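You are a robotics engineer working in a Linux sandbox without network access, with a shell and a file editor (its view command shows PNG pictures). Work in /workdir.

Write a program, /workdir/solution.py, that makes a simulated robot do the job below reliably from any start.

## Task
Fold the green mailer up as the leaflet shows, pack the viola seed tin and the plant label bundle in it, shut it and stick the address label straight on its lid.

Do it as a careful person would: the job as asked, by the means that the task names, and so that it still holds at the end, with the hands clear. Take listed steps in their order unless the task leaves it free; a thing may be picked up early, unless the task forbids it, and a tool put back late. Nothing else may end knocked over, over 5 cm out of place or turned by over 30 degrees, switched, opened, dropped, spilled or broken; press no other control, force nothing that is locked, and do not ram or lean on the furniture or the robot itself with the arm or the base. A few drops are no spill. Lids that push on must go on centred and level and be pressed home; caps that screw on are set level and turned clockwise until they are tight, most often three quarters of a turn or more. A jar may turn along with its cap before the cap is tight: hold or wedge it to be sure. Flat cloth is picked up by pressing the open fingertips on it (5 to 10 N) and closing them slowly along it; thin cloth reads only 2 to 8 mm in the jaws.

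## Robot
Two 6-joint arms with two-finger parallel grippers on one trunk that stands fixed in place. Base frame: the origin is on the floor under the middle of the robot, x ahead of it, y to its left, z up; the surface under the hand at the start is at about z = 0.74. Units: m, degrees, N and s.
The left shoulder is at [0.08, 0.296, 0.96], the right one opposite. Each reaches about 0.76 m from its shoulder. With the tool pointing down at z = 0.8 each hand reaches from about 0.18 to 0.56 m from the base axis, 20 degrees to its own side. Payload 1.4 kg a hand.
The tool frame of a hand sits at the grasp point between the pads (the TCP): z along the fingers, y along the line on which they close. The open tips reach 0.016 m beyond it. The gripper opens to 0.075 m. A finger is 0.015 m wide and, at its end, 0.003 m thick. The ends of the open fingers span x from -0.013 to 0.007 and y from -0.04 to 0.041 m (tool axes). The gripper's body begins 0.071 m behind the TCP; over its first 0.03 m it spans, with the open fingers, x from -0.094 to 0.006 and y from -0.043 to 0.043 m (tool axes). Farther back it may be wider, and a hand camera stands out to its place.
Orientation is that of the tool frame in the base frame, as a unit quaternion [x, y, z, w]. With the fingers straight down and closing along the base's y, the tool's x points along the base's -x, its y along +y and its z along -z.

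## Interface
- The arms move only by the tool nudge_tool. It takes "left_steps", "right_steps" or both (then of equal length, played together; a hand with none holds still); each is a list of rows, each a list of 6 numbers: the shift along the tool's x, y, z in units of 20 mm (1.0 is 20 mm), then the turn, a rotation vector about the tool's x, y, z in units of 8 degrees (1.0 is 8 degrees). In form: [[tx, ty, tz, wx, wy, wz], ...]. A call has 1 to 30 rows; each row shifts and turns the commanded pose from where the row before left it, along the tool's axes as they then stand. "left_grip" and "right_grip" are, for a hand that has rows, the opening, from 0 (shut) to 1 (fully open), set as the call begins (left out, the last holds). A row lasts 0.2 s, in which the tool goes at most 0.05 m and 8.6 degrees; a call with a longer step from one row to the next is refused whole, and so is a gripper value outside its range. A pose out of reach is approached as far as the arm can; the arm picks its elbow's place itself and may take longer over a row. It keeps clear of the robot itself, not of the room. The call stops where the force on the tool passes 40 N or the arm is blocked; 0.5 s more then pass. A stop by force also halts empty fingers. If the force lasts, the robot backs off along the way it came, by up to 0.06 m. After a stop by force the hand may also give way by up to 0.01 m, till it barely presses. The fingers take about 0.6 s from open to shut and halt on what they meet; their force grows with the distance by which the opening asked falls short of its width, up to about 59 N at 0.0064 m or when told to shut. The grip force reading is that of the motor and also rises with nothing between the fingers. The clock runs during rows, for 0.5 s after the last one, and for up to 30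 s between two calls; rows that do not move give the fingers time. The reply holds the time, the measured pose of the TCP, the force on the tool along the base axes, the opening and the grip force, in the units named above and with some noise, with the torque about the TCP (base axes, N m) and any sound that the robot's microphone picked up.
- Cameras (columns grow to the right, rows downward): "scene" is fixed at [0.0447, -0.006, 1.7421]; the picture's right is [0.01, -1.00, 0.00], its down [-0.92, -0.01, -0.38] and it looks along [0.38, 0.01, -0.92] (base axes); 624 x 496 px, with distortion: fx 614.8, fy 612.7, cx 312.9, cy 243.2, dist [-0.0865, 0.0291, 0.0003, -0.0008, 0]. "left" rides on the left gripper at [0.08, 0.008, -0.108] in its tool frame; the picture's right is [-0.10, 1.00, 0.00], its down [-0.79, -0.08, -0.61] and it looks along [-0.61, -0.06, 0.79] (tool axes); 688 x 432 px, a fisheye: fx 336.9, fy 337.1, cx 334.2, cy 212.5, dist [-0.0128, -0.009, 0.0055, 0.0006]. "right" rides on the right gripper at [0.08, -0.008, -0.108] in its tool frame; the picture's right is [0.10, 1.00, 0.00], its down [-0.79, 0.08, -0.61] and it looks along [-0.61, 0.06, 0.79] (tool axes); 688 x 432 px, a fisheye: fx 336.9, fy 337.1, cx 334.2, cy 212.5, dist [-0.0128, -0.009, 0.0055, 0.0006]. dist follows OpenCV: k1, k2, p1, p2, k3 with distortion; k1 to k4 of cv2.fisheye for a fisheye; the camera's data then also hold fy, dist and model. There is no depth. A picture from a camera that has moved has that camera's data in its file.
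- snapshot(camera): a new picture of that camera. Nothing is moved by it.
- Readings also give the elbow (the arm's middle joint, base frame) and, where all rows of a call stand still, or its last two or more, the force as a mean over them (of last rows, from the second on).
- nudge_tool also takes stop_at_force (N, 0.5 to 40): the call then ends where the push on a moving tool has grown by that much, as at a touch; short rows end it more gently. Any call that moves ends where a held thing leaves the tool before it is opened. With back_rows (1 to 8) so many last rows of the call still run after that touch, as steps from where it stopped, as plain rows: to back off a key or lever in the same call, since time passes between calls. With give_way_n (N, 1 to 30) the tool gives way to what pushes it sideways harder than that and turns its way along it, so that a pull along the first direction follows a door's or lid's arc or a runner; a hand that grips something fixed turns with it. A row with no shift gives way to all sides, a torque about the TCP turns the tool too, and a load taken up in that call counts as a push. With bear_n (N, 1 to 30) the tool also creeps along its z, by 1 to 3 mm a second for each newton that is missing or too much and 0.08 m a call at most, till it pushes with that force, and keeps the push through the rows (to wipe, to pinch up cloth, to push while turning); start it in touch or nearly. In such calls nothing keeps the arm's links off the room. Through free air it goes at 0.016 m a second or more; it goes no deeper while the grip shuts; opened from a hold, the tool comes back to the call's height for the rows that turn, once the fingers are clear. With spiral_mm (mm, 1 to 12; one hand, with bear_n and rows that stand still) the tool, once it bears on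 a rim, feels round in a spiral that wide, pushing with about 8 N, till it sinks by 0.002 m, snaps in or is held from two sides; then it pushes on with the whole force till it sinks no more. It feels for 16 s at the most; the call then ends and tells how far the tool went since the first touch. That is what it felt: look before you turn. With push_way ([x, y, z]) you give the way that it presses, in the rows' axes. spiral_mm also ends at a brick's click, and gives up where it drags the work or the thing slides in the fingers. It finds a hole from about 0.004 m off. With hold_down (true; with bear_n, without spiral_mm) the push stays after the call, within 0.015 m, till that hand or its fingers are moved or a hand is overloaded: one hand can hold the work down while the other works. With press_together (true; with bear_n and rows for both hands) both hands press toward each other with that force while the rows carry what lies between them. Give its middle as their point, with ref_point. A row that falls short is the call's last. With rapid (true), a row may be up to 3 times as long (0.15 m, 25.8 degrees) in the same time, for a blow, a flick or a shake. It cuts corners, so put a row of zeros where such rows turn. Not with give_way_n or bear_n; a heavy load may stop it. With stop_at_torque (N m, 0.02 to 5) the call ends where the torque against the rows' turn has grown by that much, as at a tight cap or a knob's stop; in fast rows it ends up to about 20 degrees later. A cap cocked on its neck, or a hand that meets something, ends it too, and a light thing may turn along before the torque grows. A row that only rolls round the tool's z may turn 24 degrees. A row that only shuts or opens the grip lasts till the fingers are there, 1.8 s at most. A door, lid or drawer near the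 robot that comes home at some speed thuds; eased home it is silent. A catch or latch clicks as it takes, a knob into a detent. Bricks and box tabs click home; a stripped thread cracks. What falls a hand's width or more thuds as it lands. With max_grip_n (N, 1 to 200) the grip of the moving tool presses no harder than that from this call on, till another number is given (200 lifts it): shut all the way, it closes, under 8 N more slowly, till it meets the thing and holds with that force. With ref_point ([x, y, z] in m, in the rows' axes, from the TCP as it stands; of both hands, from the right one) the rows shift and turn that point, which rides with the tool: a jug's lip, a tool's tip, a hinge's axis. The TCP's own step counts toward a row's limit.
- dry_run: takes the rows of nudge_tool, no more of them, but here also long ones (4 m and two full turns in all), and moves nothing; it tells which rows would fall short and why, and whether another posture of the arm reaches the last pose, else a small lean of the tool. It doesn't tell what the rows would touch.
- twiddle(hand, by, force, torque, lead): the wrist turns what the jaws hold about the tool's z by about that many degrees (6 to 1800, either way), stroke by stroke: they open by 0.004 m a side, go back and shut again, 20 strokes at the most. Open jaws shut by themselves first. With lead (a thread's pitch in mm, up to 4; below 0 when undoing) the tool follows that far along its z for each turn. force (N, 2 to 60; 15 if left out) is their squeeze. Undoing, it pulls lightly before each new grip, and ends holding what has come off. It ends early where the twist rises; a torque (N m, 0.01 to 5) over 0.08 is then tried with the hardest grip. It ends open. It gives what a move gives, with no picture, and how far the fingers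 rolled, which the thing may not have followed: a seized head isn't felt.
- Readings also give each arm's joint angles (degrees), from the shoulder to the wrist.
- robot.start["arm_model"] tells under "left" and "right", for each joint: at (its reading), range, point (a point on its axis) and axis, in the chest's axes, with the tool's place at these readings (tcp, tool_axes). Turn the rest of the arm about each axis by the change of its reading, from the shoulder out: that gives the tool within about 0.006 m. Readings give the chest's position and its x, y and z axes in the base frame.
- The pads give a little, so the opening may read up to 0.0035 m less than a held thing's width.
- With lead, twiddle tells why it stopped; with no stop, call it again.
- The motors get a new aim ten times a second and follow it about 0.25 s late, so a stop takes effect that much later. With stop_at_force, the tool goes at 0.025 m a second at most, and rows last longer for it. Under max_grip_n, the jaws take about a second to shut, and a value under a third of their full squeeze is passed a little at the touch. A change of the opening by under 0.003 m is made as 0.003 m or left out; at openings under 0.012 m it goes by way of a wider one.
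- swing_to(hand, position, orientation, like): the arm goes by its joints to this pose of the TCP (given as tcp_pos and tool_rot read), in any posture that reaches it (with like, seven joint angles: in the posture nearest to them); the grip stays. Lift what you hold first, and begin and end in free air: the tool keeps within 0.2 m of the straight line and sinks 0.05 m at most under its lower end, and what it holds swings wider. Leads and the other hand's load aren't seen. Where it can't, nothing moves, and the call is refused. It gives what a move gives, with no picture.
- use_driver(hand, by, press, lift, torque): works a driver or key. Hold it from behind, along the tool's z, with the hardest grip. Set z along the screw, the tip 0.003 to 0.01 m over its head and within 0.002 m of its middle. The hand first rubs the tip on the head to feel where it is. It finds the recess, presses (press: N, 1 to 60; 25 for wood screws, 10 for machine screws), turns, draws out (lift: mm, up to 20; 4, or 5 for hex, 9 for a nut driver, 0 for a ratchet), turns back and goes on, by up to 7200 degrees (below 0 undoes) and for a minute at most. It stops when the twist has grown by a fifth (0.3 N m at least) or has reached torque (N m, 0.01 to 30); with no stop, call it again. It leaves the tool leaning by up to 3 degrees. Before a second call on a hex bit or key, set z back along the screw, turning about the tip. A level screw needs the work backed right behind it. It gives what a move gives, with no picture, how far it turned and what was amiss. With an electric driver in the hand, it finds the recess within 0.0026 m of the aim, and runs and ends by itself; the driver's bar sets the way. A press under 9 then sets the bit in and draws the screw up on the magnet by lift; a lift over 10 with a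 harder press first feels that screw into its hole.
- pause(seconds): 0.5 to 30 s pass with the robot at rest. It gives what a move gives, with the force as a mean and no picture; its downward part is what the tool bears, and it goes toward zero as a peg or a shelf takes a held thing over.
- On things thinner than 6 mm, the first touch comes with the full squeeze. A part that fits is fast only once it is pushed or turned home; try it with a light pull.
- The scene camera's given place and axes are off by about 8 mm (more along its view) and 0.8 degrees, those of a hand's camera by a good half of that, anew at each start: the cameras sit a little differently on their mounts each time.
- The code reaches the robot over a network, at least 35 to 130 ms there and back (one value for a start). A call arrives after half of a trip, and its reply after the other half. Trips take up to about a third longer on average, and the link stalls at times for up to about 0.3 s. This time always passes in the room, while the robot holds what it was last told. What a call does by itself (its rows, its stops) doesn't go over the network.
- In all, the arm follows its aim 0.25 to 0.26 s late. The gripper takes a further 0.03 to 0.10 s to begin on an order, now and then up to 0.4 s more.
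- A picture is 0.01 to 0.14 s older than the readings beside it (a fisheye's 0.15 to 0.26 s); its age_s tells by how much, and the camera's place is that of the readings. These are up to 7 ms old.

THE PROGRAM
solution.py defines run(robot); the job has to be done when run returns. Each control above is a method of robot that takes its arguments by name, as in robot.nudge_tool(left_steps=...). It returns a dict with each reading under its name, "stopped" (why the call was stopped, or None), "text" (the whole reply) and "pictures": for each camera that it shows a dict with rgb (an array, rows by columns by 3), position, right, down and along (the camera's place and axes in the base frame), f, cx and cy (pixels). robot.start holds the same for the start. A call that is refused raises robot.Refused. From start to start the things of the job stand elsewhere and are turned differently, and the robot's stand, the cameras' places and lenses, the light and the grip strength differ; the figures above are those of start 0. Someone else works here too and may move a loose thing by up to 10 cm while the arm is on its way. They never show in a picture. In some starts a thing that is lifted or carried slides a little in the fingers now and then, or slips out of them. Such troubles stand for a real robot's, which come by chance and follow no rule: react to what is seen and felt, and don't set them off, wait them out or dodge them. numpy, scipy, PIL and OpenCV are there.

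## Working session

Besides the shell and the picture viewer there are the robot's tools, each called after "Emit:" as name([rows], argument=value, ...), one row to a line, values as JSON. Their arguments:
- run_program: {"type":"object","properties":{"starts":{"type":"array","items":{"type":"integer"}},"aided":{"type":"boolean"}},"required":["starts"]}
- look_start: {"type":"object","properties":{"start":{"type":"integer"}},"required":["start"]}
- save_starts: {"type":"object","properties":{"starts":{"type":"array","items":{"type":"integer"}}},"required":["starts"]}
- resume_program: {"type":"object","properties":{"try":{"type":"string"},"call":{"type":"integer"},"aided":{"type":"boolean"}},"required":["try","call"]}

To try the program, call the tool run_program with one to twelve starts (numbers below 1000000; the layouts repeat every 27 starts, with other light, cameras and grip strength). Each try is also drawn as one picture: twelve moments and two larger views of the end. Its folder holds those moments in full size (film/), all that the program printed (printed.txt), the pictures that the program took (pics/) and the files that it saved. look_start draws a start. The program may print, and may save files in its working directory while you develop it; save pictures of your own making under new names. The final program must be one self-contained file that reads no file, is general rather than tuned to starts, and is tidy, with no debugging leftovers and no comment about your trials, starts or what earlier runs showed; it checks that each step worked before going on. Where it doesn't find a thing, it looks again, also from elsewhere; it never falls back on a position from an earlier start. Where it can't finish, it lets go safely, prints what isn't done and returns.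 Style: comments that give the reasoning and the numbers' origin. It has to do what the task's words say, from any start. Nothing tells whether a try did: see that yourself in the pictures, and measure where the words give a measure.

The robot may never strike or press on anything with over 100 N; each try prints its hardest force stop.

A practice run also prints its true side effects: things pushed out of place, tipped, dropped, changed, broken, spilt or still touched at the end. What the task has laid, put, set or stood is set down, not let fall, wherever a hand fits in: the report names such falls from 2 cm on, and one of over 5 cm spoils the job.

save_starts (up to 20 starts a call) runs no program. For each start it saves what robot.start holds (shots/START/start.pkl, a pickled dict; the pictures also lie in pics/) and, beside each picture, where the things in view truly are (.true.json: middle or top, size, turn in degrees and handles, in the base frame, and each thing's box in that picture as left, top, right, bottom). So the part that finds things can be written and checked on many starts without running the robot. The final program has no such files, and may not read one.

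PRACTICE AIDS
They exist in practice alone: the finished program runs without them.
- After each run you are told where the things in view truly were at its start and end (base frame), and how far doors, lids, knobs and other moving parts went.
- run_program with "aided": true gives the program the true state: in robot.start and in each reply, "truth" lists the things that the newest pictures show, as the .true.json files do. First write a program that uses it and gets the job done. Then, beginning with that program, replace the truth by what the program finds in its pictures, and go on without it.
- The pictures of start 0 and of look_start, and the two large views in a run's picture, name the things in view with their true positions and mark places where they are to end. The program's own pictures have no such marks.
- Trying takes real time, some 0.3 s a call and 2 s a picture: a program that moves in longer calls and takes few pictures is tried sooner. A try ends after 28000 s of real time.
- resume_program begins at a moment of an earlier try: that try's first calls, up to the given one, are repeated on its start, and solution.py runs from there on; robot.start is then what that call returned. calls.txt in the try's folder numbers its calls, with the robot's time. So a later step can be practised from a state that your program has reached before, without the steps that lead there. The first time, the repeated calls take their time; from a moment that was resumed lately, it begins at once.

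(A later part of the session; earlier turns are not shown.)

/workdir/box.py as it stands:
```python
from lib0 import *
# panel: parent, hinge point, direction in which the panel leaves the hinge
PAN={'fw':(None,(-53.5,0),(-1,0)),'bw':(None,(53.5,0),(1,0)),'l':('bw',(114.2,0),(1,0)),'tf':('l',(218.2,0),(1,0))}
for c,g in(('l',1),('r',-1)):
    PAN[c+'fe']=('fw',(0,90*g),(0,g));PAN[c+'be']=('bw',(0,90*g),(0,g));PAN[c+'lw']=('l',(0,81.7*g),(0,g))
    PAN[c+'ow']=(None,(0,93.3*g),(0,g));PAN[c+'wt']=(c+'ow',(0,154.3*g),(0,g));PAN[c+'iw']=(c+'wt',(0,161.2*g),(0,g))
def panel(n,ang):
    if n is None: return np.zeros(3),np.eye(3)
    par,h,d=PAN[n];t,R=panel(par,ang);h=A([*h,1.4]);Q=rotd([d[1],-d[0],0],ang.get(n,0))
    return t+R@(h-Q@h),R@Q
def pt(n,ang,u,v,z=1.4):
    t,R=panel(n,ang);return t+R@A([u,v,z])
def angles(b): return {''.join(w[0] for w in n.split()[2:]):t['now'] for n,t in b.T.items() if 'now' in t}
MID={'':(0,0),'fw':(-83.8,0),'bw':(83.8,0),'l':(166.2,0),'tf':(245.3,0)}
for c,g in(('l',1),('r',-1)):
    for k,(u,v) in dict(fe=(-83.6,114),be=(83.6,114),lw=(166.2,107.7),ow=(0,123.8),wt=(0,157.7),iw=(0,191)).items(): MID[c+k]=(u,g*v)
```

```bash
cd /workdir; cat src/5_watch.py src/7_fold.py
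```

```text
# ---------------------------------------------------------------------------- following the mailer

def misfit(mailer, pictures, reach):
    """Counts the edge points farther than about reach from the model, and the model's points on background."""
    total, dots = 0.0, mailer.dots()
    for picture in pictures:
        match = match_edges(mailer, picture, picture.eye, picture.axes)
        squares = (match.gap / np.where(match.firm, reach, 0.6 * reach)) ** 2
        total += np.where(match.firm, 1, 0.4) @ (squares / (1 + squares)) + 2 * picture.lookup(picture.background, dots).sum()
    return total


def explained(mailer, pictures):
    """The share of the outline in all pictures that the model accounts for."""
    matches = [match_edges(mailer, picture, picture.eye, picture.axes) for picture in pictures]
    hits = np.concatenate([(abs(m.gap) < 3 + m.depth / 250)[m.firm] for m in matches])
    return hits.sum() / max(len(hits), 60)


def refit(before, pictures, expected, locked):
    """Creases just worked on may be anywhere from where they were to beyond where they are
    expected. They are scanned through that span, and then everything is polished together."""
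    if before.angles['back'] > 45:  # the upright lid sways at any touch, and its end is far out
        expected = {'lid': before.angles['lid'], **expected}
    doubts = {crease: 20 if crease in expected else 4 for crease in CREASES if crease not in locked}
    spans = {crease: sorted((before.angles[crease], expected[crease])) for crease in doubts if crease in expected}

    def cost(mailer, reach):
        return misfit(mailer, pictures, reach) + sum(abs(mailer.angles[c] - expected[c]) for c in spans) / 10

    def scan(mailer, reach):
        for crease, (low, high) in spans.items():
            tries = [mailer.with_angles(**{crease: angle}) for angle in np.arange(low - 15, high + 25, 6)]
            mailer = min([mailer] + tries, key=lambda m: cost(m, reach))
        return mailer

    def polish(mailer, reaches):
        return fit_mailer(mailer, pictures, (20, 20, 10), doubts, (0.8, 0.2), reaches).mailer

    starts = [before.with_angles(**expected), before][:1 + (len(spans) > 1)]
    rough = [polish(scan(start, 7), (16, 10, 7)) for start in starts]
    return polish(scan(min(rough, key=lambda m: cost(m, 4)), 3.5), (7, 5, 3, 2))


class Watcher(Rig):
    """Keeps the mailer's pose and crease angles up to date."""

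    def __init__(self, robot):
        super().__init__(robot)
        self.locked = set()  # creases that can no longer move, or no longer be seen

    def angles(self, arm):
        """The crease angles, with this arm's side under the left side's names."""
        return {name: self.mailer.angles[arm.own(name)] for name in CREASES if not name.endswith('_r')}

    def lock(self, arm, **angles):
        angles = {arm.own(name): angle for name, angle in angles.items()}
        self.mailer = self.mailer.with_angles(**angles)
        self.locked |= set(angles)

    def look(self, arm=None, **expected):
        """Refit the mailer to new pictures. An arm that pushes bends unread, so its camera is left out."""
        arm = arm or self.left
        pictures = [self.picture(camera) for camera in ['scene'] + [a.name for a in self.arms if not a.push.any()]]
        self.mailer = self.track(pictures, {arm.own(name): angle for name, angle in expected.items()})
        return self.angles(arm)

    def track(self, pictures, expected):
        mailer = refit(self.mailer, pictures, expected, self.locked)
        if explained(mailer, pictures) < 0.7:  # it may have been moved: up to 10 cm, and turned
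            poses = self.mailer.pose + grid(*[np.arange(-132, 133, 12)] * 2, np.arange(-36, 37, 6))
            moved = Mailer(search_pose(self.mailer.with_angles(**expected), pictures, poses)[0].pose, self.mailer.angles)
            mailer = min(mailer, refit(moved, pictures, expected, self.locked), key=lambda m: misfit(m, pictures, 4))
        return mailer


# ---------------------------------------------------------------------------- folding

PAD = vec(5, OPEN / 2, 16)  # the front corner of the outer finger's pad, with the jaws open
READY = To(vec(-20, 195, 120), leaning(10, -25))  # beside the mailer, with all of it in view


def finger(offset):
    """The end of the finger that stands this far out along the closing line."""
    return vec(-3, offset, 16)


def jaws_on(panel, u, v, approach, flip=1, **angles):
    """Jaws on a panel's point, coming from a given direction."""
    return spot(panel, u, v, **angles), pointing(-unit(approach), -flip * facing(panel, **angles))


def flap_in_line(parent, approach, **angles):
    """The angle at which a side flap of that panel points along the approach."""
    return np.degrees(np.arctan2(approach @ facing(parent, **angles), approach[1]))


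class Folder(Watcher):
    """The folds. Card springs back to about 0.6 of the farthest it was held for 15 s, so each
    crease is taken far past its place and held there."""

    def ready(self, *arms):
        self.move({arm: [READY] for arm in arms}, stride=35)
        for arm in arms:
            if norm(self.at(arm) - READY.point) > 6:  # the count of the command has gone astray
                self.settle(arm)
                self.go(arm, READY)

    def pin(self, arm, u, v, turn, force, gap=41, via=()):
        """Press the card on the table with both fingertips; one alone would let it swivel."""
        if arm.push.any():
            self.unpin(arm)
        self.go(arm, *via, To(vec(u, v, 28), turn), gap=gap, stride=30)
        self.go(arm, To(vec(u, v, 11)), To(vec(u, v, 3), rows=3), To(push=-force * Z, rows=5))

    def unpin(self, arm, *then):
        self.go(arm, To(push=0), To(self.aimed_at(arm) + 24 * Z), *then)

    def drag(self, pose):
        """Slide the blank under a fingertip on each outer wall. It trails, so it takes some tries."""
        goal, grip = flat_frame(*pose), vec(0, 130, 0)
        for _ in range(5):
            origin, axes = self.mailer.frame
            ends = {arm: arm.mirror @ axes.T @ (goal[0] + goal[1] @ arm.mirror @ grip - origin) for arm in self.arms}
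            if max(norm(end - grip) for end in ends.values()) < 14:
                return
            self.move({arm: [To(grip + 40 * Z, leaning(20, 0, -20))] for arm in ends}, gap=0, stride=35)
            self.move({arm: [To(grip + 11 * Z), To(grip + 3 * Z, rows=2), To(push=-6 * Z)] for arm in ends})
            self.move({arm: [To(push=3.5 * unit(end - grip) - 6 * Z), To(end + 7 * unit(end - grip) + 3 * Z, rows=7),
                             To(rows=2), To(end + 3 * Z, push=-4 * Z),
                             To(push=0), To(end + 40 * Z)] for arm, end in ends.items()})
            self.mailer = Mailer(pose, self.mailer.angles)
            self.ready(*self.arms)
            self.look()

    def prise(self, arm, panel, u, edge, lean, shares, farthest, thrust, lift):
        """Card that lies flat cannot be pinched. Pushed against its cut edge, a pad has friction
        enough to lift it and set a first fold. shares say how the creases split that fold."""
        helper = self.other(arm)
        bearing = helper.push[2] * Z
        self.go(arm, To(vec(u, edge + 10, 30), leaning(lean, -14, 15)), tip=PAD, gap=OPEN)
        self.go(arm, To(vec(u, edge + 4, 7)), To(vec(u, edge + 4, -1), push=-2 * Z, rows=3), tip=PAD, still=1)
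        # The fingertip may stick on the table short of the edge; too hard a push makes it jump over.
        for force in (3, 5, 7, 9):
            self.go(arm, To(vec(u, edge - 3, -1), push=vec(0, -force, -2.5), rows=3), tip=PAD, still=1)
            if self.at(arm, PAD)[1] < edge - 1 - 0.45 * force:  # the arm bends 0.45 mm a newton unread
                break
        self.mark(f'edge{force}')
        self.move({arm: [To(push=vec(0, -thrust, -2), rows=3)], helper: [To(push=bearing - thrust / 2 * Y, rows=3)]}, tip=PAD)
        self.mark('thrust')
        # From 30 degrees on friction matters less and less, and the thrust fades.
        slopes = np.arange(0, farthest + 1, 7)
        thrusts = thrust * np.interp(slopes, (35, 80), (1, 0.3))
        self.move({arm: [To(spot(panel, u, edge, 0, **{name: share * a for name, share in shares.items()}) - 3 * Z,
                            push=about(X, a) @ vec(0, -t, lift), rows=1) for a, t in zip(slopes, thrusts)],
                   helper: [To(push=bearing - t * np.cos(np.radians(a)) / 2 * Y, rows=1) for a, t in zip(slopes, thrusts)]},
                  tip=PAD)
        self.mark('prised')
        self.move({arm: [To(self.at(arm, PAD) + vec(0, 20, 12), push=0), To(vec(u, edge + 25, 85))],
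                   helper: [To(push=bearing, rows=2)]}, tip=PAD)

    def grip_flap(self, arm, grip, edge, squeeze, gap=24):
        """Bring the lower finger in under the edge of a prised flap, then pinch it."""
        lower = TIP - gap / 2 * np.sign(grip.turn[2, 1]) * Y
        under = vec(edge[0], edge[1] + 3, max(edge[2] - 12, 7))
        end = grip.point + grip.turn @ (lower - TIP)
        self.go(arm, To(under + vec(0, 22, 45), grip.turn), To(under + vec(0, 10, 5)), tip=lower, gap=gap)
        self.go(arm, To(under), To(np.r_[end[:2], max(end[2], 6)]), tip=lower, stride=8, still=1)
        self.mark('under')
        self.go(arm, grip._replace(rows=3), gap=0, squeeze=squeeze, still=2)
        self.mark('pinched')

    def prise_wing(self, arm):
        self.pin(self.other(arm), 150, 40, leaning(15, -25, -90), 18, gap=30, via=[To(vec(60, 100, 90))])
        self.go(arm, To(vec(150, 165, 90)), stride=35)
        self.prise(arm, 'wing', 178, 133.7, 15, dict(wing=1), 77, 13, 4)
        self.look(arm, wing=36)

    @staticmethod
    def on_wing(wall, away=0, push=None, slant=-0.1, lid=-3):
        """Jaws on the lid's wing, whose crease turns as the wall rises so that the wrist need not."""
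        angles, approach = dict(back=wall, lid=lid), unit(vec(slant, 0.8, 0.6))
        point, turn = jaws_on('wing', 170, 102, approach, wing=flap_in_line('lid', approach, **angles), **angles)
        return To(point + away * approach, turn, push)

    def lift_back_wall(self, arm):
        """By the lid's wing, which is a long lever: 3.3 N there yields the wall's crease."""
        helper = self.other(arm)
        self.pin(helper, 5, 45, leaning(40, -8, -90), 17, gap=0)
        self.grip_flap(arm, self.on_wing(0, lid=0), spot('wing', 175, 133.7, 0, wing=self.angles(arm)['wing']), 22)
        self.go(arm, *[self.on_wing(a, push=min(3.3, a / 4) * facing('back', back=a)) for a in np.linspace(0, 112, 16)[1:]],
                stride=10)
        self.mark('112')
        self.wait(8)
        self.go(arm, *[self.on_wing(a, push=(a - 66) / 14 * facing('back', back=a)) for a in np.linspace(112, 66, 6)])
        self.go(arm, To(rows=2), self.on_wing(66, 60), gap=45)
        self.unpin(helper, To(vec(-10, 120, 80)))
        self.ready(*self.arms)
        self.look(arm, back=58, wing=5)

    def grip_wing(self, arm):
        wall = self.angles(arm)['back']
        self.go(arm, self.on_wing(wall, 75, slant=0, lid=4), gap=41)
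        self.go(arm, self.on_wing(wall, slant=0, lid=4), stride=12)
        self.pinch(arm, 22)
        self.mark('pinched')
        return wall

    def overfold_back_wall(self, arm):
        """The lid comes down over the floor, so the helper holds its own side flap. The push goes
        downward as soon as it can, which keeps the blank from turning."""
        def pressing(wall, share=1.0):
            across = 3.3 * facing('back', back=wall)
            down = -3.5 / max(0.58, abs(np.cos(np.radians(wall)))) * Z
            return self.on_wing(wall, push=share * (across + np.clip((wall - 95) / 25, 0, 1) * (down - across)), slant=0)

        helper = self.other(arm)
        self.pin(helper, 10, 140, leaning(12, -30), 17, gap=0)
        wall = self.grip_wing(arm)
        self.go(arm, *[pressing(a, min(1, (a - wall) / 40)) for a in np.linspace(wall, 118, 8)[1:]], stride=10, still=1)
        self.mark('118')
        self.go(arm, *[pressing(a) for a in np.linspace(118, 150, 6)[1:]], stride=10, still=1)
        self.mark('150')
        self.go(arm, *[pressing(a) for a in np.linspace(150, 166, 4)[1:]], stride=10, still=1)
        self.mark('166')
        self.wait(20)
        self.go(arm, *[pressing(a, (a - 98) / 68) for a in np.linspace(166, 98, 10)])
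        self.go(arm, To(rows=2), self.on_wing(98, 60, slant=0), gap=45)
        self.unpin(helper)
        self.ready(*self.arms)
        self.look(arm, back=88, wing=0)

    def prise_ear(self, arm):
        self.prise(arm, 'front_ear', -78, 138, 10, dict(front_ear=1), 77, 10, 2.5)
        self.look(arm, front_ear=36)

    @staticmethod
    def on_ear(wall, flip=1, slant=0.0, away=0):
        approach = unit(vec(slant, 0.8, 0.6))
        point, turn = jaws_on('front_ear', -88, 108, approach, flip, front=wall,
                              front_ear=flap_in_line('front', approach, front=wall))
        return To(point + away * approach, turn)

    def lift_front_wall(self, arm):
        """By its ear. The wrist's roll ends at 104 degrees."""
        self.grip_flap(arm, self.on_ear(0), spot('front_ear', -85, 138, 0, front_ear=self.angles(arm)['front_ear']), 50)
        self.go(arm, *[self.on_ear(a, slant=max(0, a - 80) / 200) for a in np.linspace(0, 104, 14)[1:]], stride=10, still=1)
        self.mark('104')
        self.go(arm, *[self.on_ear(a) for a in np.linspace(90, 56, 5)])
        self.go(arm, To(rows=2), self.on_ear(56, away=55), gap=34)
        self.look(arm, front=50, front_ear=25)

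    def overfold_front_wall(self, arm):
        """The same hold with the hand half a turn back takes the wall as far as it goes."""
        wall = self.angles(arm)['front']
        self.go(arm, self.on_ear(wall, -1, -0.15, 55), gap=34)
        self.go(arm, self.on_ear(wall, -1, -0.15), stride=10, still=1)
        self.pinch(arm, 50)
        self.mark('pinched')
        self.go(arm, *[self.on_ear(a, -1, -0.15) for a in np.linspace(wall, 160, 14)[1:]], stride=10, still=1)
        self.mark('top')
        self.wait(20)
        self.go(arm, *[self.on_ear(a, -1, -0.15) for a in np.linspace(160, 97, 8)[1:]])
        self.go(arm, To(rows=2), self.on_ear(97, -1, -0.15, 60), gap=45)
        self.ready(arm)
        self.look(arm, front=85, front_ear=20)

    def fold_ear(self, arm, wall):
        """Sweep the ear round with the shut fingertips until it nearly lies on its wall."""
        ear, now = wall + '_ear', self.angles(arm)
        u, turn, farthest, force = (78.5, leaning(38, -25), 168, 2.5) if wall == 'back' else (-78.5, leaning(0, -22), 152, 2)

        def behind(angle, share=0.0, radius=34, off=5):
            angles = {wall: now[wall], ear: angle}
            return To(spot(ear, u, EAR_V + radius, -off, **angles), turn, share * force * facing(ear, **angles))

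        first = min(0, now[ear])
        outside = behind(first, 0, 75, 12)
        self.go(arm, To(outside.point + 50 * Z, turn), outside, behind(first, 0, 34, 12), gap=0)
        self.go(arm, *[behind(a, 1) for a in np.linspace(10, farthest, 15)], still=1)
        self.mark(ear)
        self.wait(15)
        clear = behind(80, 0, 34, 25)
        self.go(arm, *[behind(a, (a - 90) / 75) for a in np.linspace(farthest, 90, 5)], clear,
                To(clear.point + vec(-20 * (u > 0), 30, 50)))
        self.ready(arm)
        self.look(arm, **{wall: 75, ear: 95})

    def seat_front_wall(self, arm):
        """A folded crease stays anywhere within some 20 degrees, and the ears' sweep pushed it out."""
        def outside(wall, force=0):
            return To(spot('front', -98.5, 62, -5, front=wall), leaning(15, -20), force * X)

        start = outside(self.angles(arm)['front'] - 25)
        self.go(arm, To(start.point + vec(0, 30, 60), start.turn), start, outside(80, 1), outside(95, 2), gap=0, still=1)
        self.mark('seat')
        self.go(arm, To(start.point + 10 * X, push=0), To(start.point + vec(0, 40, 60)), READY)

    def seat_back_wall(self, arm):
        self.grip_wing(arm)
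        self.go(arm, self.on_wing(99, 0, 1.5 * facing('back', back=99), 0, 4), stride=6, still=2)
        self.mark('seat')
        self.go(arm, self.on_wing(90, 0, 0, 0, 4), stride=6)
        self.go(arm, To(rows=2), self.on_wing(90, 70, 0, 0, 4), gap=30)
        self.ready(arm)

    def prise_side(self, arm):
        """The two creases at the wall's top are half as stiff as its foot's, so they take most of it."""
        self.go(arm, To(vec(-6, 215, 90)), stride=35)
        self.prise(arm, 'inner', -6, RIM_V, 22, dict(outer=0.16, top=0.42, inner=0.42), 84, 8, 2.2)
        self.look(arm, top=17, inner=12)

    def raise_side(self, arm):
        """Pinch the curled rim and stand the whole flap up, which folds the outer wall's foot."""
        def on_rim(outer, curl, away=0, force=0):
            angles = dict(outer=outer, top=curl / 2, inner=curl / 2)
            along = folded('inner', angles)[1][:, 1]
            point, turn = jaws_on('inner', 0, 200, along, **angles)
            return To(point + away * along, turn @ about(Y, -22), force * facing('outer', **angles))

        start = on_rim(0, 36)
        lower = TIP - 19 * np.sign(start.turn[2, 1]) * Y
        self.go(arm, To(vec(-8, 245, 70), start.turn), To(vec(-8, 245, 30)), To(vec(-8, 235, 9)), To(vec(0, 203, 9), rows=3),
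                tip=lower, gap=38)
        self.go(arm, start._replace(rows=3), still=1)
        self.pinch(arm, 30)
        self.mark('pinched')
        self.go(arm, *[on_rim(a, np.interp(a, [0, 50, 88], [36, 15, 6]), force=2) for a in np.linspace(0, 88, 12)[1:]], still=1)
        self.mark('up')
        self.go(arm, *[on_rim(a, 12) for a in (75, 62, 52)])
        self.go(arm, To(rows=2), on_rim(52, 12, 50), gap=50)
        self.look(arm, outer=38, top=10, inner=8)

    def roll_side(self, arm):
        """The inner finger pushes the flap upright and bends it over; then the jaws straddle the wall,
        slide down it and squeeze it double, and a push down clicks the tabs into the floor."""
        def behind(outer, curl, force=2.5):
            angles = dict(outer=outer, top=curl / 2, inner=curl / 2)
            return To(spot('inner', 0, INNER_V + 38, -3, **angles), leaning(31, -28), force * facing('inner', **angles))

        start = behind(min(44, self.angles(arm)['outer'] + 4), 17)
        self.go(arm, To(start.point + vec(0, 45, 50), start.turn), To(start.point + vec(0, 30, -5)),
                To(start.point + vec(0, 5, -3)), tip=finger(-26.5), gap=49.5)
        self.go(arm, *[behind(a, 20) for a in (55, 70, 85, 92)], *[behind(92, a, 3.5) for a in (35, 50, 65, 80, 95)],
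                tip=finger(-26.5), still=1)
        self.mark('arc')
        self.go(arm, To(vec(0, 94, 48), leaning(31, -20), vec(0, -1, -3), 3), tip=finger(18), gap=36, still=1)
        self.go(arm, To(vec(0, 95, 24), leaning(31, -6), vec(0, -1, -2), 4), To(vec(0, 95, 17), leaning(31, 0), 0, 2),
                tip=finger(18), still=1)
        self.mark('down')
        self.sounds = ''
        self.go(arm, To(vec(0, 90, 15), rows=3), gap=0, still=5)
        self.mark('squeezed')
        self.go(arm, gap=0, squeeze=12, still=2)  # a hard squeeze locks the layers by friction
        for force in (10, 16, 22):
            self.go(arm, To(vec(0, 90, 14), push=-force * Z, rows=2), still=1)
            self.mark(force)
        self.go(arm, To(vec(0, 90, 17), push=-6 * Z, rows=3), gap=0, squeeze=30, still=2)

    def mark(self, tag):
        pass
```

```bash
cd /workdir; cat src/8_pack.py src/9_label.py harness.py; cat solution.py
```

```text
# ---------------------------------------------------------------------------- packing and shutting

Thing = namedtuple('Thing', 'name length width height')
TIN = Thing('viola seed tin', 85, 55, 17)
BUNDLE = Thing('plant label bundle', 120, 22, 16)

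# The fingers thicken to 15 mm at the rim's height and the upright lid leaves the wrist little
# room. So the tin goes to the back with the hand leaning away from the lid, and the bundle before it.
BERTHS = {TIN: (vec(15, -10, 0), 14), BUNDLE: (vec(-25, -5, 0), -3)}
GRIP_HEIGHT = 7  # of the fingertips above the thing's underside
SIDE_HOLD = To(vec(-15, 89.5, 30), leaning(40, 0))


class Packer(Folder):
    """From the finished tray to the shut box."""

    def grip_side(self, arm, force=14):
        """Pinch a finished side wall and bear down on it."""
        self.go(arm, To(SIDE_HOLD.point + vec(-40, 0, 70), SIDE_HOLD.turn), gap=36, stride=30)
        self.go(arm, To(SIDE_HOLD.point + vec(-10, 0, 30)), SIDE_HOLD, stride=12, still=1)
        self.pinch(arm, 40)
        self.go(arm, To(push=-force * Z))

    def leave_side(self, arm):
        point = self.at(arm)
        self.go(arm, To(point + 3 * Z, push=0, rows=3))
        self.go(arm, To(rows=2), To(vec(point[0] - 30, point[1], 95)), gap=30)

    def slide(self, arm, pose):
        """Move the tray by the side wall in this hand."""
        point, turn = arm.local(arm.true_pose(arm.q), self.mailer.frame, TIP)
        self.go(arm, To(point + 3 * Z, turn, 0, 3))
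        self.mailer = Mailer(pose, self.mailer.angles)
        self.go(arm, To(point + 3 * Z, turn), stride=15, still=1)

    def grip_for(self, frame):
        """The most nearly upright grip across a thing that is in reach and clear of the mailer."""
        arm, card = self.left, self.mailer.dots()
        options = []
        for pitch, roll, flip in grid((0, 10, 20, 35), (0, -12, 12, -24, 24), (0, 180)):
            turn = about(Z, flip) @ about(X, roll) @ leaning(pitch, 0)
            q = arm.joints_at(To(GRIP_HEIGHT * Z, turn), frame)
            centres, radii = arm.balls(q)
            room = (norm(centres[:, None] - card).min(1) - radii).min()
            cost = pitch + 1.2 * abs(roll) + 5 * max(0, 14 - leeway(q)) + 3 * max(0, 15 - room) - leeway(q) / 10
            options.append((cost, pitch, turn))
        return min(options, key=lambda option: option[0])[1:]

    def pick(self, thing, frame):
        arm = self.left
        pitch, turn = self.grip_for(frame)
        gap = min(OPEN, thing.width + 22)
        self.go(arm, To(GRIP_HEIGHT * Z - 90 * turn[:, 2], turn), frame=frame, gap=gap, stride=35, still=1)
        self.mark('over')
        # With a sideways lean, one open finger hangs lower than the other.
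        low = max(GRIP_HEIGHT, 2 + gap / 2 * abs(turn[2, 1]))
        self.go(arm, To(low * Z - 25 * turn[:, 2]), To(low * Z, rows=4), frame=frame, still=1)
        self.go(arm, To(GRIP_HEIGHT * Z, rows=3), frame=frame, gap=0, squeeze=25, still=4)
        self.mark('gripped')
        return pitch

    def stow(self, thing, pitch):
        arm, (berth, lean) = self.left, BERTHS[thing]
        turn = about(Y, -lean) @ leaning(0, -pitch, -90)
        # The lower edge of the tilted thing meets the floor first.
        seat = berth + (THICKNESS + GRIP_HEIGHT + thing.width / 2 * abs(np.sin(np.radians(lean)))) * Z
        above = seat - 75 * about(Y, -lean) @ -Z
        start = self.at(arm)
        # Round the lid's wing, which stands out to v = 134.
        route = [To(start + 78 * Z)] + [To(vec(min(start[0], 130), 215, 85))] * bool(start[0] > 20 and start[1] < 260)
        self.go(arm, *route, To(vec(-10, 205, 85), turn), To(above), carrying=True, stride=25, still=1)
        self.mark('above')
        self.go(arm, To(0.2 * above + 0.8 * seat), To(seat - 1 * Z, rows=4), carrying=True, stride=10, still=1)
        self.mark('seated')
        self.go(arm, gap=arm.gap + 6, still=3)
        self.mark('open')
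        if thing is TIN:  # it now lies under the rear finger, and the front one can push it home
            self.go(arm, To(vec(-4, berth[1], 13), rows=4), tip=finger(-21), gap=42, still=1)
            self.mark('pushed')
            self.go(arm, To(vec(-10, berth[1], 16)), tip=finger(-21))
        self.go(arm, To(above), stride=12)
        self.go(arm, To(vec(-20, 150, 110)))

    def fold_tuck(self, arm, farthest=145):
        """Pinched from the side and rolled over its crease; a push would only shut the lid."""
        now, approach = self.angles(arm), unit(vec(0.02, 1, 0.25))

        def on_tuck(angle, away=0):
            angles = dict(back=now['back'], lid=now['lid'], tuck=angle)
            point, turn = jaws_on('tuck', TUCK_U + 33, 55, approach, -1, **angles)
            # Beyond a right angle, a push on the flap no longer bends the lid.
            return To(point + away * approach, turn, np.interp(angle, (85, 115), (0, 7)) * facing('tuck', **angles))

        halfway = To(vec(20, 180, 230), pointing(-unit(vec(0, 1, 1.2)), -X))
        # The wrist's roll ends short of an unfolded flap, so the jaws begin 20 degrees on.
        first = max(20, now['tuck'])
        self.go(arm, halfway, on_tuck(now['tuck'], 60)._replace(turn=on_tuck(first).turn), gap=44, stride=30)
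        self.go(arm, To(on_tuck(now['tuck']).point), stride=12, still=1)
        self.go(arm, on_tuck(first)._replace(rows=4), gap=0, squeeze=40, still=3)
        self.mark('pinched')
        self.go(arm, *[on_tuck(a) for a in np.linspace(first, 100, 9)[1:]], still=1)
        self.mark('100')
        self.go(arm, *[on_tuck(a) for a in np.linspace(100, farthest, 6)[1:]], still=1)
        self.mark('top')
        self.wait(15)
        self.go(arm, *[on_tuck(a) for a in np.linspace(farthest, 0.58 * farthest, 7)[1:]])
        self.go(arm, To(rows=2), on_tuck(0.58 * farthest, 60), gap=26)
        self.go(arm, halfway._replace(point=vec(0, 200, 190)), READY, stride=30)
        self.look(arm, lid=4, tuck=70)

    def fold_wing(self, arm):
        now = self.angles(arm)

        def behind(angle, share=1.0, off=4):
            # The lid gives some degrees under the push.
            angles = dict(back=now['back'], lid=now['lid'] + 4 * share * np.cos(np.radians(angle)), wing=angle)
            return To(spot('wing', 166, WING_V + 40, -off, **angles), leaning(np.interp(angle, (0, 150), (-5, 38)), -50),
                      4 * share * facing('wing', **angles))

        start, clear = behind(min(0, now['wing']), 0, 16), behind(85, 0, 20).point
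        self.go(arm, To(vec(10, 200, 140), start.turn), To(start.point + vec(0, 45, 30)), start, gap=0)
        self.go(arm, *[behind(a) for a in np.linspace(8, 158, 16)], still=1)
        self.mark('wing')
        self.wait(15)
        self.go(arm, *[behind(a, (a - 90) / 70) for a in np.linspace(158, 90, 5)], To(clear, push=0), To(clear + vec(-10, 70, 30)),
                READY)
        self.look(arm, wing=98)

    def tuck_in(self, arm):
        """The flap only clears the front wall when bent beyond 106 degrees. One fingertip presses on
        it and so brings the lid down; the other then comes on the lid, and the fork holds the corner bent."""
        now = self.angles(arm)

        def on_tuck(lid, tuck, lean, force=0, off=0, rows=None):
            return To(spot('tuck', TUCK_U + 25, 10, -off, back=now['back'], lid=lid, tuck=tuck), leaning(lean, -10, -90),
                      -force * Z, rows)

        def front(gap):
            return vec(3, -gap / 2 - 1, 16)

        lid, tuck = now['lid'], now['tuck']
        self.go(arm, To(vec(0, 170, 220), leaning(6, -10, -90)), on_tuck(lid, tuck, 6, off=35), on_tuck(lid, tuck, 6, off=8),
                tip=front(40), gap=40, stride=30)
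        self.go(arm, on_tuck(lid, tuck, 6, rows=2), on_tuck(lid, max(tuck, 88), 6, 3, rows=2), on_tuck(lid + 2, 100, 6, 6, rows=2),
                on_tuck(lid + 7, 108, 6, 8.5, rows=2), tip=front(40), still=1)
        self.mark('press')
        self.go(arm, on_tuck(max(20, lid + 10), 108, 6, 7, rows=2), on_tuck(32, 103, 6, 5, rows=2), on_tuck(43, 100, 8, 4, rows=2),
                tip=front(40), still=1)
        self.mark('43')
        self.go(arm, on_tuck(48, 120, 17, 3.5, rows=3), tip=front(28), gap=28, still=2)
        self.mark('fork')
        self.go(arm, on_tuck(60, 120, 26, 3, rows=3), tip=front(28), still=1)
        self.mark('60')
        self.go(arm, on_tuck(74, 118, 34, 3, rows=3), tip=front(28), still=1)
        self.mark('in')
        self.go(arm, To(self.at(arm) + vec(-3, 0, 8), push=0, rows=3), gap=55, still=1)
        self.go(arm, To(self.aimed_at(arm) + vec(-10, 0, 70)), READY)
        self.look(arm, lid=74, tuck=101)

    def press_lid(self, arm):
        """The flap's friction on the front wall then keeps it shut."""
        def on_lid(lid, force=0, off=0, rows=None):
            return To(spot('lid', TUCK_U - 20, 10, -off, back=90, lid=lid), leaning(8, -5), -force * Z, rows)

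        lid = self.angles(arm)['lid'] + self.angles(arm)['back'] - 90
        self.go(arm, on_lid(lid, off=50), on_lid(lid, off=8), gap=0)
        self.go(arm, on_lid(90, 3, rows=6), on_lid(90, 10, rows=3), still=1)
        self.mark('pressed')
        self.wait(10)
        self.go(arm, on_lid(90), on_lid(90, off=60), READY)
        self.look(arm, lid=91, tuck=88)


# ---------------------------------------------------------------------------- the label

LABEL_LENGTH, LABEL_WIDTH, LABEL_Z = 85, 60, 815.0
LABEL_PLACE = vec(-1, 19, 61)  # on the shut lid as the leaflet shows it, in the right hand's mirrored frame


def on_label(lean):
    """The right hand's jaws, one above the other, for a label that lies along u."""
    return leaning(lean, 0, -90)


class Labeller(Packer):

    def peel(self, frame):
        """Pinch the end that hangs over the feeder and lift the label off from that end."""
        arm, end = self.right, -LABEL_LENGTH / 2
        self.go(arm, To(vec(end - 60, 0, 60), on_label(42)), frame=frame, gap=34, stride=35)
        self.go(arm, To(vec(end - 30, 0, 4)), To(vec(end + 15, 0, 2)), frame=frame, stride=10, still=1)
        self.mark('at')
        self.pinch(arm, 20)
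        self.mark('pinched')
        self.go(arm, To(vec(end + 12, 0, 15)), To(vec(end + 7, 0, 40)), To(vec(end - 8, 0, 80)), To(vec(end - 28, 0, 100)),
                frame=frame, stride=10, carrying=True, still=1)

    def lay(self, free=70):
        """The far end touches first; the rest is lowered about it, so that it cannot land askew."""
        arm = self.right

        def held(slope, lean, off=-1):
            reach = free * vec(np.cos(np.radians(slope)), 0, -np.sin(np.radians(slope)))
            return To(LABEL_PLACE + LABEL_LENGTH / 2 * X - reach + off * Z, on_label(lean))

        self.go(arm, To(vec(0, 150, 175), on_label(50)), held(37, 58, 45), held(37, 58, 12), carrying=True, stride=25, still=1)
        self.mark('over')
        self.go(arm, held(37, 58), stride=4, still=1)
        self.mark('touch')
        self.go(arm, held(28, 60), held(18, 62), held(10, 62), held(4, 62), stride=4, still=1)
        self.mark('down')

    def let_go_of_label(self):
        """The glue holds on to the lower finger, so the left hand pins the label meanwhile."""
        spot_ = MIRROR @ LABEL_PLACE + vec(12, 4, 0)
        self.go(self.left, To(vec(20, 120, 160), leaning(-5, -30, -90)), To(spot_ + 40 * Z), To(spot_ + 8 * Z), gap=0)
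        self.go(self.left, To(spot_, rows=3), To(push=-8 * Z, rows=3))
        self.mark('pinned')
        start = self.aimed_at(self.right) + 6 * on_label(62)[:, 1] * np.sign(on_label(62)[2, 1])
        self.go(self.right, To(start, rows=2), gap=12, still=2)
        self.go(self.right, To(start - 35 * X), stride=4)
        self.mark('out')
        self.go(self.right, To(start + vec(-40, 20, 40)), READY)
        self.unpin(self.left, READY)

    def rub_label(self):
        arm = self.right
        for u, v in ((15, 18), (15, -18), (33, 0), (-10, 0), (-33, 0), (-33, -20), (-33, 20)):
            point = LABEL_PLACE + vec(u, v, 0)
            self.go(arm, To(point + 18 * Z, leaning(12, -10)), To(point, rows=4), To(push=-5 * Z, rows=2), To(rows=1),
                    To(point + 18 * Z, push=0, rows=2), gap=0)
        self.ready(arm)


"dev harness: logging, checkpoints, truth"
import sys,os,pickle,time,traceback,numpy as np
sys.path.insert(0,'/workdir')
import main
from main import *
np.set_printoptions(suppress=True,linewidth=200,precision=1)
SHORT={'fw':'front','bw':'back','l':'lid','tf':'tuck'}
for c,s in(('l',''),('r','_r')):
    for k,v in dict(fe='front_ear',be='back_ear',lw='wing',ow='outer',wt='top',iw='inner').items(): SHORT[c+k]=v+s
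LONG={v:k for k,v in SHORT.items()}
import box
MID={SHORT.get(k,'floor'):v for k,v in box.MID.items()}
def brief(an,low=2.5): return ' '.join(f'{LONG[k]}={v:.0f}' for k,v in an.items() if abs(v)>=low)
class Spy:
    def __init__(s,robot):
        s.robot=robot;s.start=robot.start;s.Refused=robot.Refused;s.n=0;s.T={};s.age={};s.f=open('log.txt','w');s.logs=[];s.upd(robot.start);s.clock=0;s.looks=[]
    def say(s,*a): print(*a,file=s.f,flush=True)
    def upd(s,r):
        for t in r.get('truth',[]): s.T[t['name']]=t;s.age[t['name']]=s.n
    def __getattr__(s,name):
        def f(**k):
            try: r=getattr(s.robot,name)(**k)
            except s.robot.Refused as e: s.n+=1;s.say('  ! refused',s.n,name,str(e)[:150]);raise
            s.n+=1
            if name=='snapshot': s.upd(r)
            s.clock=r.get('clock',s.clock)
            for l in r['text'].split('\n'):
                if any(w in l for w in('heard','reach','short','stopped','leant','thud')): s.say('  !',s.n,l[:130])
            s.logs.append((name,k,{a:b for a,b in r.items() if a!='pictures'},s.n));return r
        return f
    def mailer(s,prior,age=3):
        "true mailer from the middles of its panels; unseen creases keep the prior"
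        an=dict(prior.angles);obs={};known=set()
        for n,t in s.T.items():
            if s.n-s.age[n]<age and n.startswith('green mailer') and 'inside' not in n and 'centre' in t:
                k=SHORT.get(''.join(w[0] for w in n.split()[2:]),'floor');obs[k]=np.array(t['centre'])*1000
                if 'now' in t: an[k]=t['now'];known.add(k)
        if len(obs)<2: return prior,known
        free=[k for k in CREASES if k not in known];a0=np.array([an[k] for k in free],float)
        def res(x):
            a=dict(an,**dict(zip(free,x[3:])));o,R=flat_frame(*x[:3])
            return np.r_[np.concatenate([R@spot(k,*MID[k],**a)+o-p for k,p in obs.items()]),(x[3:]-a0)*0.01]
        x=least_squares(res,np.r_[prior.pose,a0]).x
        return Mailer(x[:3],dict(an,**dict(zip(free,x[3:])))),known
def slim(p):
    "a picture small enough to keep"
    q=Picture.__new__(Picture);q.__dict__.update({k:v for k,v in p.__dict__.items() if k in('focal','middle','fisheye','lens','eye','axes','told','table_colour')})
    return dict(q.__dict__,raw=cv2.imencode('.png',p.raw)[1],arm=p.arm.name if p.arm else None)
def unslim(d):
    p=Picture(dict(f=d['focal'][0],fy=d['focal'][1],cx=d['middle'][0],cy=d['middle'][1],model='fisheye' if d['fisheye'] else '',dist=d['lens'],position=d['eye']/1000,right=d['axes'][:,0],down=d['axes'][:,1],along=d['axes'][:,2],rgb=cv2.imdecode(d['raw'],1)),d['table_colour'])
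    p.raw=cv2.imdecode(d['raw'],1);p.arm=d['arm'];return p
def dev(cls,cheat=True,marks=True):
    class Dev(cls):
        def picture(s,camera,shot=None):
            shot=shot or s.call('snapshot',camera=camera)['pictures'][camera]
            p=super().picture(camera,shot);p.raw=shot['rgb'];return p
        def true(s,age=3):
            s.truth,s.known=s.robot.mailer(getattr(s,'truth',s.mailer),age);return s.truth
        def track(s,pictures,spans):
            true=s.true(len(pictures));prior=s.mailer;t=time.time()
            m=true if cheat else super().track(pictures,spans)
            s.robot.looks.append(dict(n=s.robot.n,pictures=[slim(p) for p in pictures],spans=spans,prior=(prior.pose,prior.angles),true=(true.pose,true.angles),known=s.known,got=(m.pose,m.angles),locked=set(s.locked)))
            if not hasattr(s,'bias'): s.bias=m.pose-true.pose
            e=m.pose-true.pose-s.bias;bad=' '.join(f'{LONG[k]}={m.angles[k]:.0f}({true.angles[k]:.0f})' for k in CREASES if k in s.known and k not in s.locked and abs(m.angles[k]-true.angles[k])>6)
            s.robot.say(s.robot.n,'LOOK',np.round(m.pose).astype(int),s.changed(m.angles),*(['POSE',e] if norm(e*[1,1,2])>3.5 else []),*(['ERR',bad] if bad else []),*([f'ex {x:.2f}'] if (x:=explained(m,pictures))<0.85 else []))
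            return m
        def true_frame(s,name,z=TABLE_Z):
            t=s.robot.T[name];c=np.array(t['centre'])*1000
            return flat_frame(c[0],c[1],t['yaw']+(0 if t['size'][0]>t['size'][1] else 90),z)
        def tell(s,*names):
            o,ax=s.true().frame
            for n in names:
                t=s.robot.T[n];s.robot.say('     ',n,(np.array(t['centre'])*1000-o)@ax,'yaw',round(t['yaw']-s.truth.pose[2],1),'tilt',t['tilt'],'age',s.robot.n-s.robot.age[n])
        def changed(s,an):
            old=getattr(s,'said',{});new={k:v for k,v in an.items() if abs(v-old.get(k,0))>=2.5};s.said={**old,**new}
            return brief(new,0)
        def mark(s,tag):
            if not marks: return
            s.robot.snapshot(camera='scene');t=s.true(1);b=getattr(s,'bias',np.zeros(3));d=s.mailer.frame[1].T@(t.frame[0]+b*[1,1,0]-s.mailer.frame[0])
            hands=' '.join(f"{a.name[0].upper()}{np.round(s.at(a)).astype(int)}{np.round(s.at(a)-s.aimed_at(a)).astype(int)}g{a.gap:.1f}" for a in s.arms if s.at(a)[1]<185 or s.at(a)[2]<100)
            s.robot.say(s.robot.n,' ',tag,s.changed({k:t.angles[k] for k in s.known}),'| d',np.round(d[:2]),round(t.pose[2]+b[2]-s.mailer.pose[2]),hands)
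    return Dev
def save(job,name):
    d={k:v for k,v in job.__dict__.items() if k!='robot' and not callable(v)}
    pickle.dump((d,job.robot.n),open(f'{name}.ck','wb'));job.robot.say('== checkpoint',name,'call',job.robot.n,'clock',job.robot.clock)
def load(cls,robot,f):
    import glob
    job=cls.__new__(cls);d,n=pickle.load(open(glob.glob(f)[0],'rb'));job.__dict__.update(d);job.robot=robot;robot.n=n;return job
def guard(spy,f):
    try: f()
    except Exception: spy.say(traceback.format_exc()[-700:])
    finally: pickle.dump(spy.logs,open('logs.pkl','wb'));pickle.dump(spy.looks,open('looks.pkl','wb'))
import sys;sys.path.insert(0,'/workdir')
from harness import *
def run(robot):
    spy=Spy(robot)
    def f():
        j=load(dev(Labeller),spy,'/workdir/runs/090*/shut.ck');L,R=j.arms
        j.look();m=j.mark
        def mk(t): m(t);spy.snapshot(camera='right');j.tell('address label')
        j.mark=mk
        j.peel(j.true_frame('address label',LABEL_Z)[0:1]+(about(Z,6),));mk('up');save(j,'peeled')
        j.lay();save(j,'laid');j.let_go_of_label();mk('free');j.rub_label();j.look();j.tell('address label')
    guard(spy,f)
```

```bash
cd /workdir; cat vu.py; cat reh.py; cat pv.py; cat d1.py; nproc; free -g
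```

```text
import pickle, json, numpy as np, cv2
from PIL import Image
def proj(cam,P):
    P=np.atleast_2d(P)-cam['position']
    x=P@cam['right'];y=P@cam['down'];z=P@cam['along']
    d=cam.get('dist',[0]*5)
    if cam.get('model')=='fisheye':
        r=np.hypot(x,y)+1e-12;th=np.arctan2(r,z)
        td=th*(1+d[0]*th**2+d[1]*th**4+d[2]*th**6+d[3]*th**8)
        u,v=x/r*td,y/r*td
    else:
        a,b=x/z,y/z;r2=a*a+b*b;k=1+d[0]*r2+d[1]*r2**2+d[4]*r2**3
        u=a*k+2*d[2]*a*b+d[3]*(r2+2*a*a);v=b*k+d[2]*(r2+2*b*b)+2*d[3]*a*b
    return np.stack([cam['f']*u+cam['cx'],cam.get('fy',cam['f'])*v+cam['cy']],-1)
def load(i): return pickle.load(open(f'/workdir/shots/{i}/start.pkl','rb'))
def truth(i):
    seen={}
    for c in ['scene','right','left']:
        for o in json.load(open(f'/workdir/shots/{i}/pics/000_{c}.true.json'))['things']: seen.setdefault(o['name'],o)
    return seen
"dev: collect the poses of a stage without a robot"
from geo2 import *
import main
def rehearse(cls,angles,f):
    class Reh(cls):
        def __init__(s):
            s.left,s.right=s.arms=LA,RA;s.mailer=Mailer((390,0,0),angles);s.poses=[];s.last={a:(READY.point,READY.turn,TIP) for a in s.arms};s.gaps={a:40 for a in s.arms};s.sounds='';s.push={};s.locked=set()
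        def move(s,paths,frame=None,tip=TIP,gap=None,**k):
            for a,steps in paths.items():
                if gap is not None: s.gaps[a]=gap
                for st in steps:
                    p0,R0,t0=s.last[a];p=p0+R0@(tip-t0) if st.point is None else st.point;R=R0 if st.turn is None else st.turn
                    s.last[a]=(p,R,tip);s.push[a]=s.push.get(a,0*X) if st.push is None else st.push*np.ones(3);s.poses.append((a,To(p,R,s.push[a]),tip,s.gaps[a]))
        def at(s,a,tip=TIP,frame=None): p0,R0,t0=s.last[a];return p0+R0@(tip-t0)
        aimed_at=at
        def look(s,arm=None,**k): s.mailer=s.mailer.with_angles(**{(arm or LA).own(n):v for n,v in k.items()})
        def wait(s,t): pass
        def settle(s,a): pass
    j=Reh();f(j,LA,RA);return j.poses
def worst(poses,pose):
    fr=flat_frame(*pose);Q=np.array([a.joints_at(st,fr,tip) for a,st,tip,g in poses]);M=margin(Q);i=M.min(1).argmin()
    return M.min(),i,M[i].argmin()
def table(tag,poses,xs=(330,370,410,450),ys=(-60,0,60),yaws=(-15,0,15)):
    print(tag)
    for yaw in yaws: print(f'  yaw{yaw:4d} '+' | '.join(' '.join(f'{worst(poses,(x,y,yaw))[0]:4.0f}' for x in xs) for y in ys),' worst at centre',worst(poses,(390,0,yaw))[1:])

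def bodyroom(poses,pose):
    fr=flat_frame(*pose);out=[]
    for a,st,tip,g in poses:
        q=a.joints_at(st,fr,tip);a.aim_q=q;tcp,tool=a.command(q,fr[1]@a.mirror@st.push,a.mirror@tip)
        c=tcp+tool@vec(88,0,-118);w=tcp-tool@WRIST_TO_TCP
        out.append(min(max(c[0]-178,c[2]-880),max(w[0]-205,w[2]-965)))
    return np.array(out)
def region(tag,poses,xs,ys,yaws):
    print(tag,'x',xs,'| y',ys,'(B: body)')
    for yaw in yaws:
        def cell(x,y):
            b=bodyroom(poses,(x,y,yaw)).min();return f'{worst(poses,(x,y,yaw))[0]:4.0f}'+('B' if b<0 else 'b' if b<8 else ' ')
        print(f' {yaw:4d} '+'|'.join(''.join(cell(x,y) for x in xs) for y in ys))
"pv.py run idx...: tile pictures of a run (indices into its sorted pics, negatives from the end)"
import sys,glob
from dev import *
d=glob.glob(f'/workdir/runs/{sys.argv[1]}*')[0];f=sorted(glob.glob(d+'/pics/*.png'),key=lambda x:int(x.split('/')[-1].split('_')[0]))
ims=[cv2.imread(f[int(i)])[...,::-1] for i in sys.argv[2:]];print([f[int(i)].split('/')[-1] for i in sys.argv[2:]])
save(tile(ims,2))
from harness import *
from vu import load as ld,truth
from dev import save,tile
def top(p,z=757,res=2.5,xr=(150,760),yr=(-560,680),im=None):
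    X_,Y_=np.meshgrid(np.arange(xr[1],xr[0],-res),np.arange(yr[1],yr[0],-res),indexing='ij');px=p.pixels(np.stack([X_,Y_,0*X_+z],-1)).astype(np.float32)
    return cv2.remap(np.clip(p.rgb*110,0,255).astype(np.uint8) if im is None else im,px[...,0],px[...,1],cv2.INTER_LINEAR)
if __name__=='__main__':
    ims=[]
    for i in range(0,27):
        S=ld(i);p=Picture(S['pictures']['scene']);im=top(p,res=3.4,xr=(170,740));cv2.putText(im,str(i),(3,14),0,.5,(255,0,0),2);ims.append(im)
    save(tile(ims,4))
2
               total        used        free      shared  buff/cache   available
Mem:               3           0           3           0           0           3
Swap:              0           0           0
```

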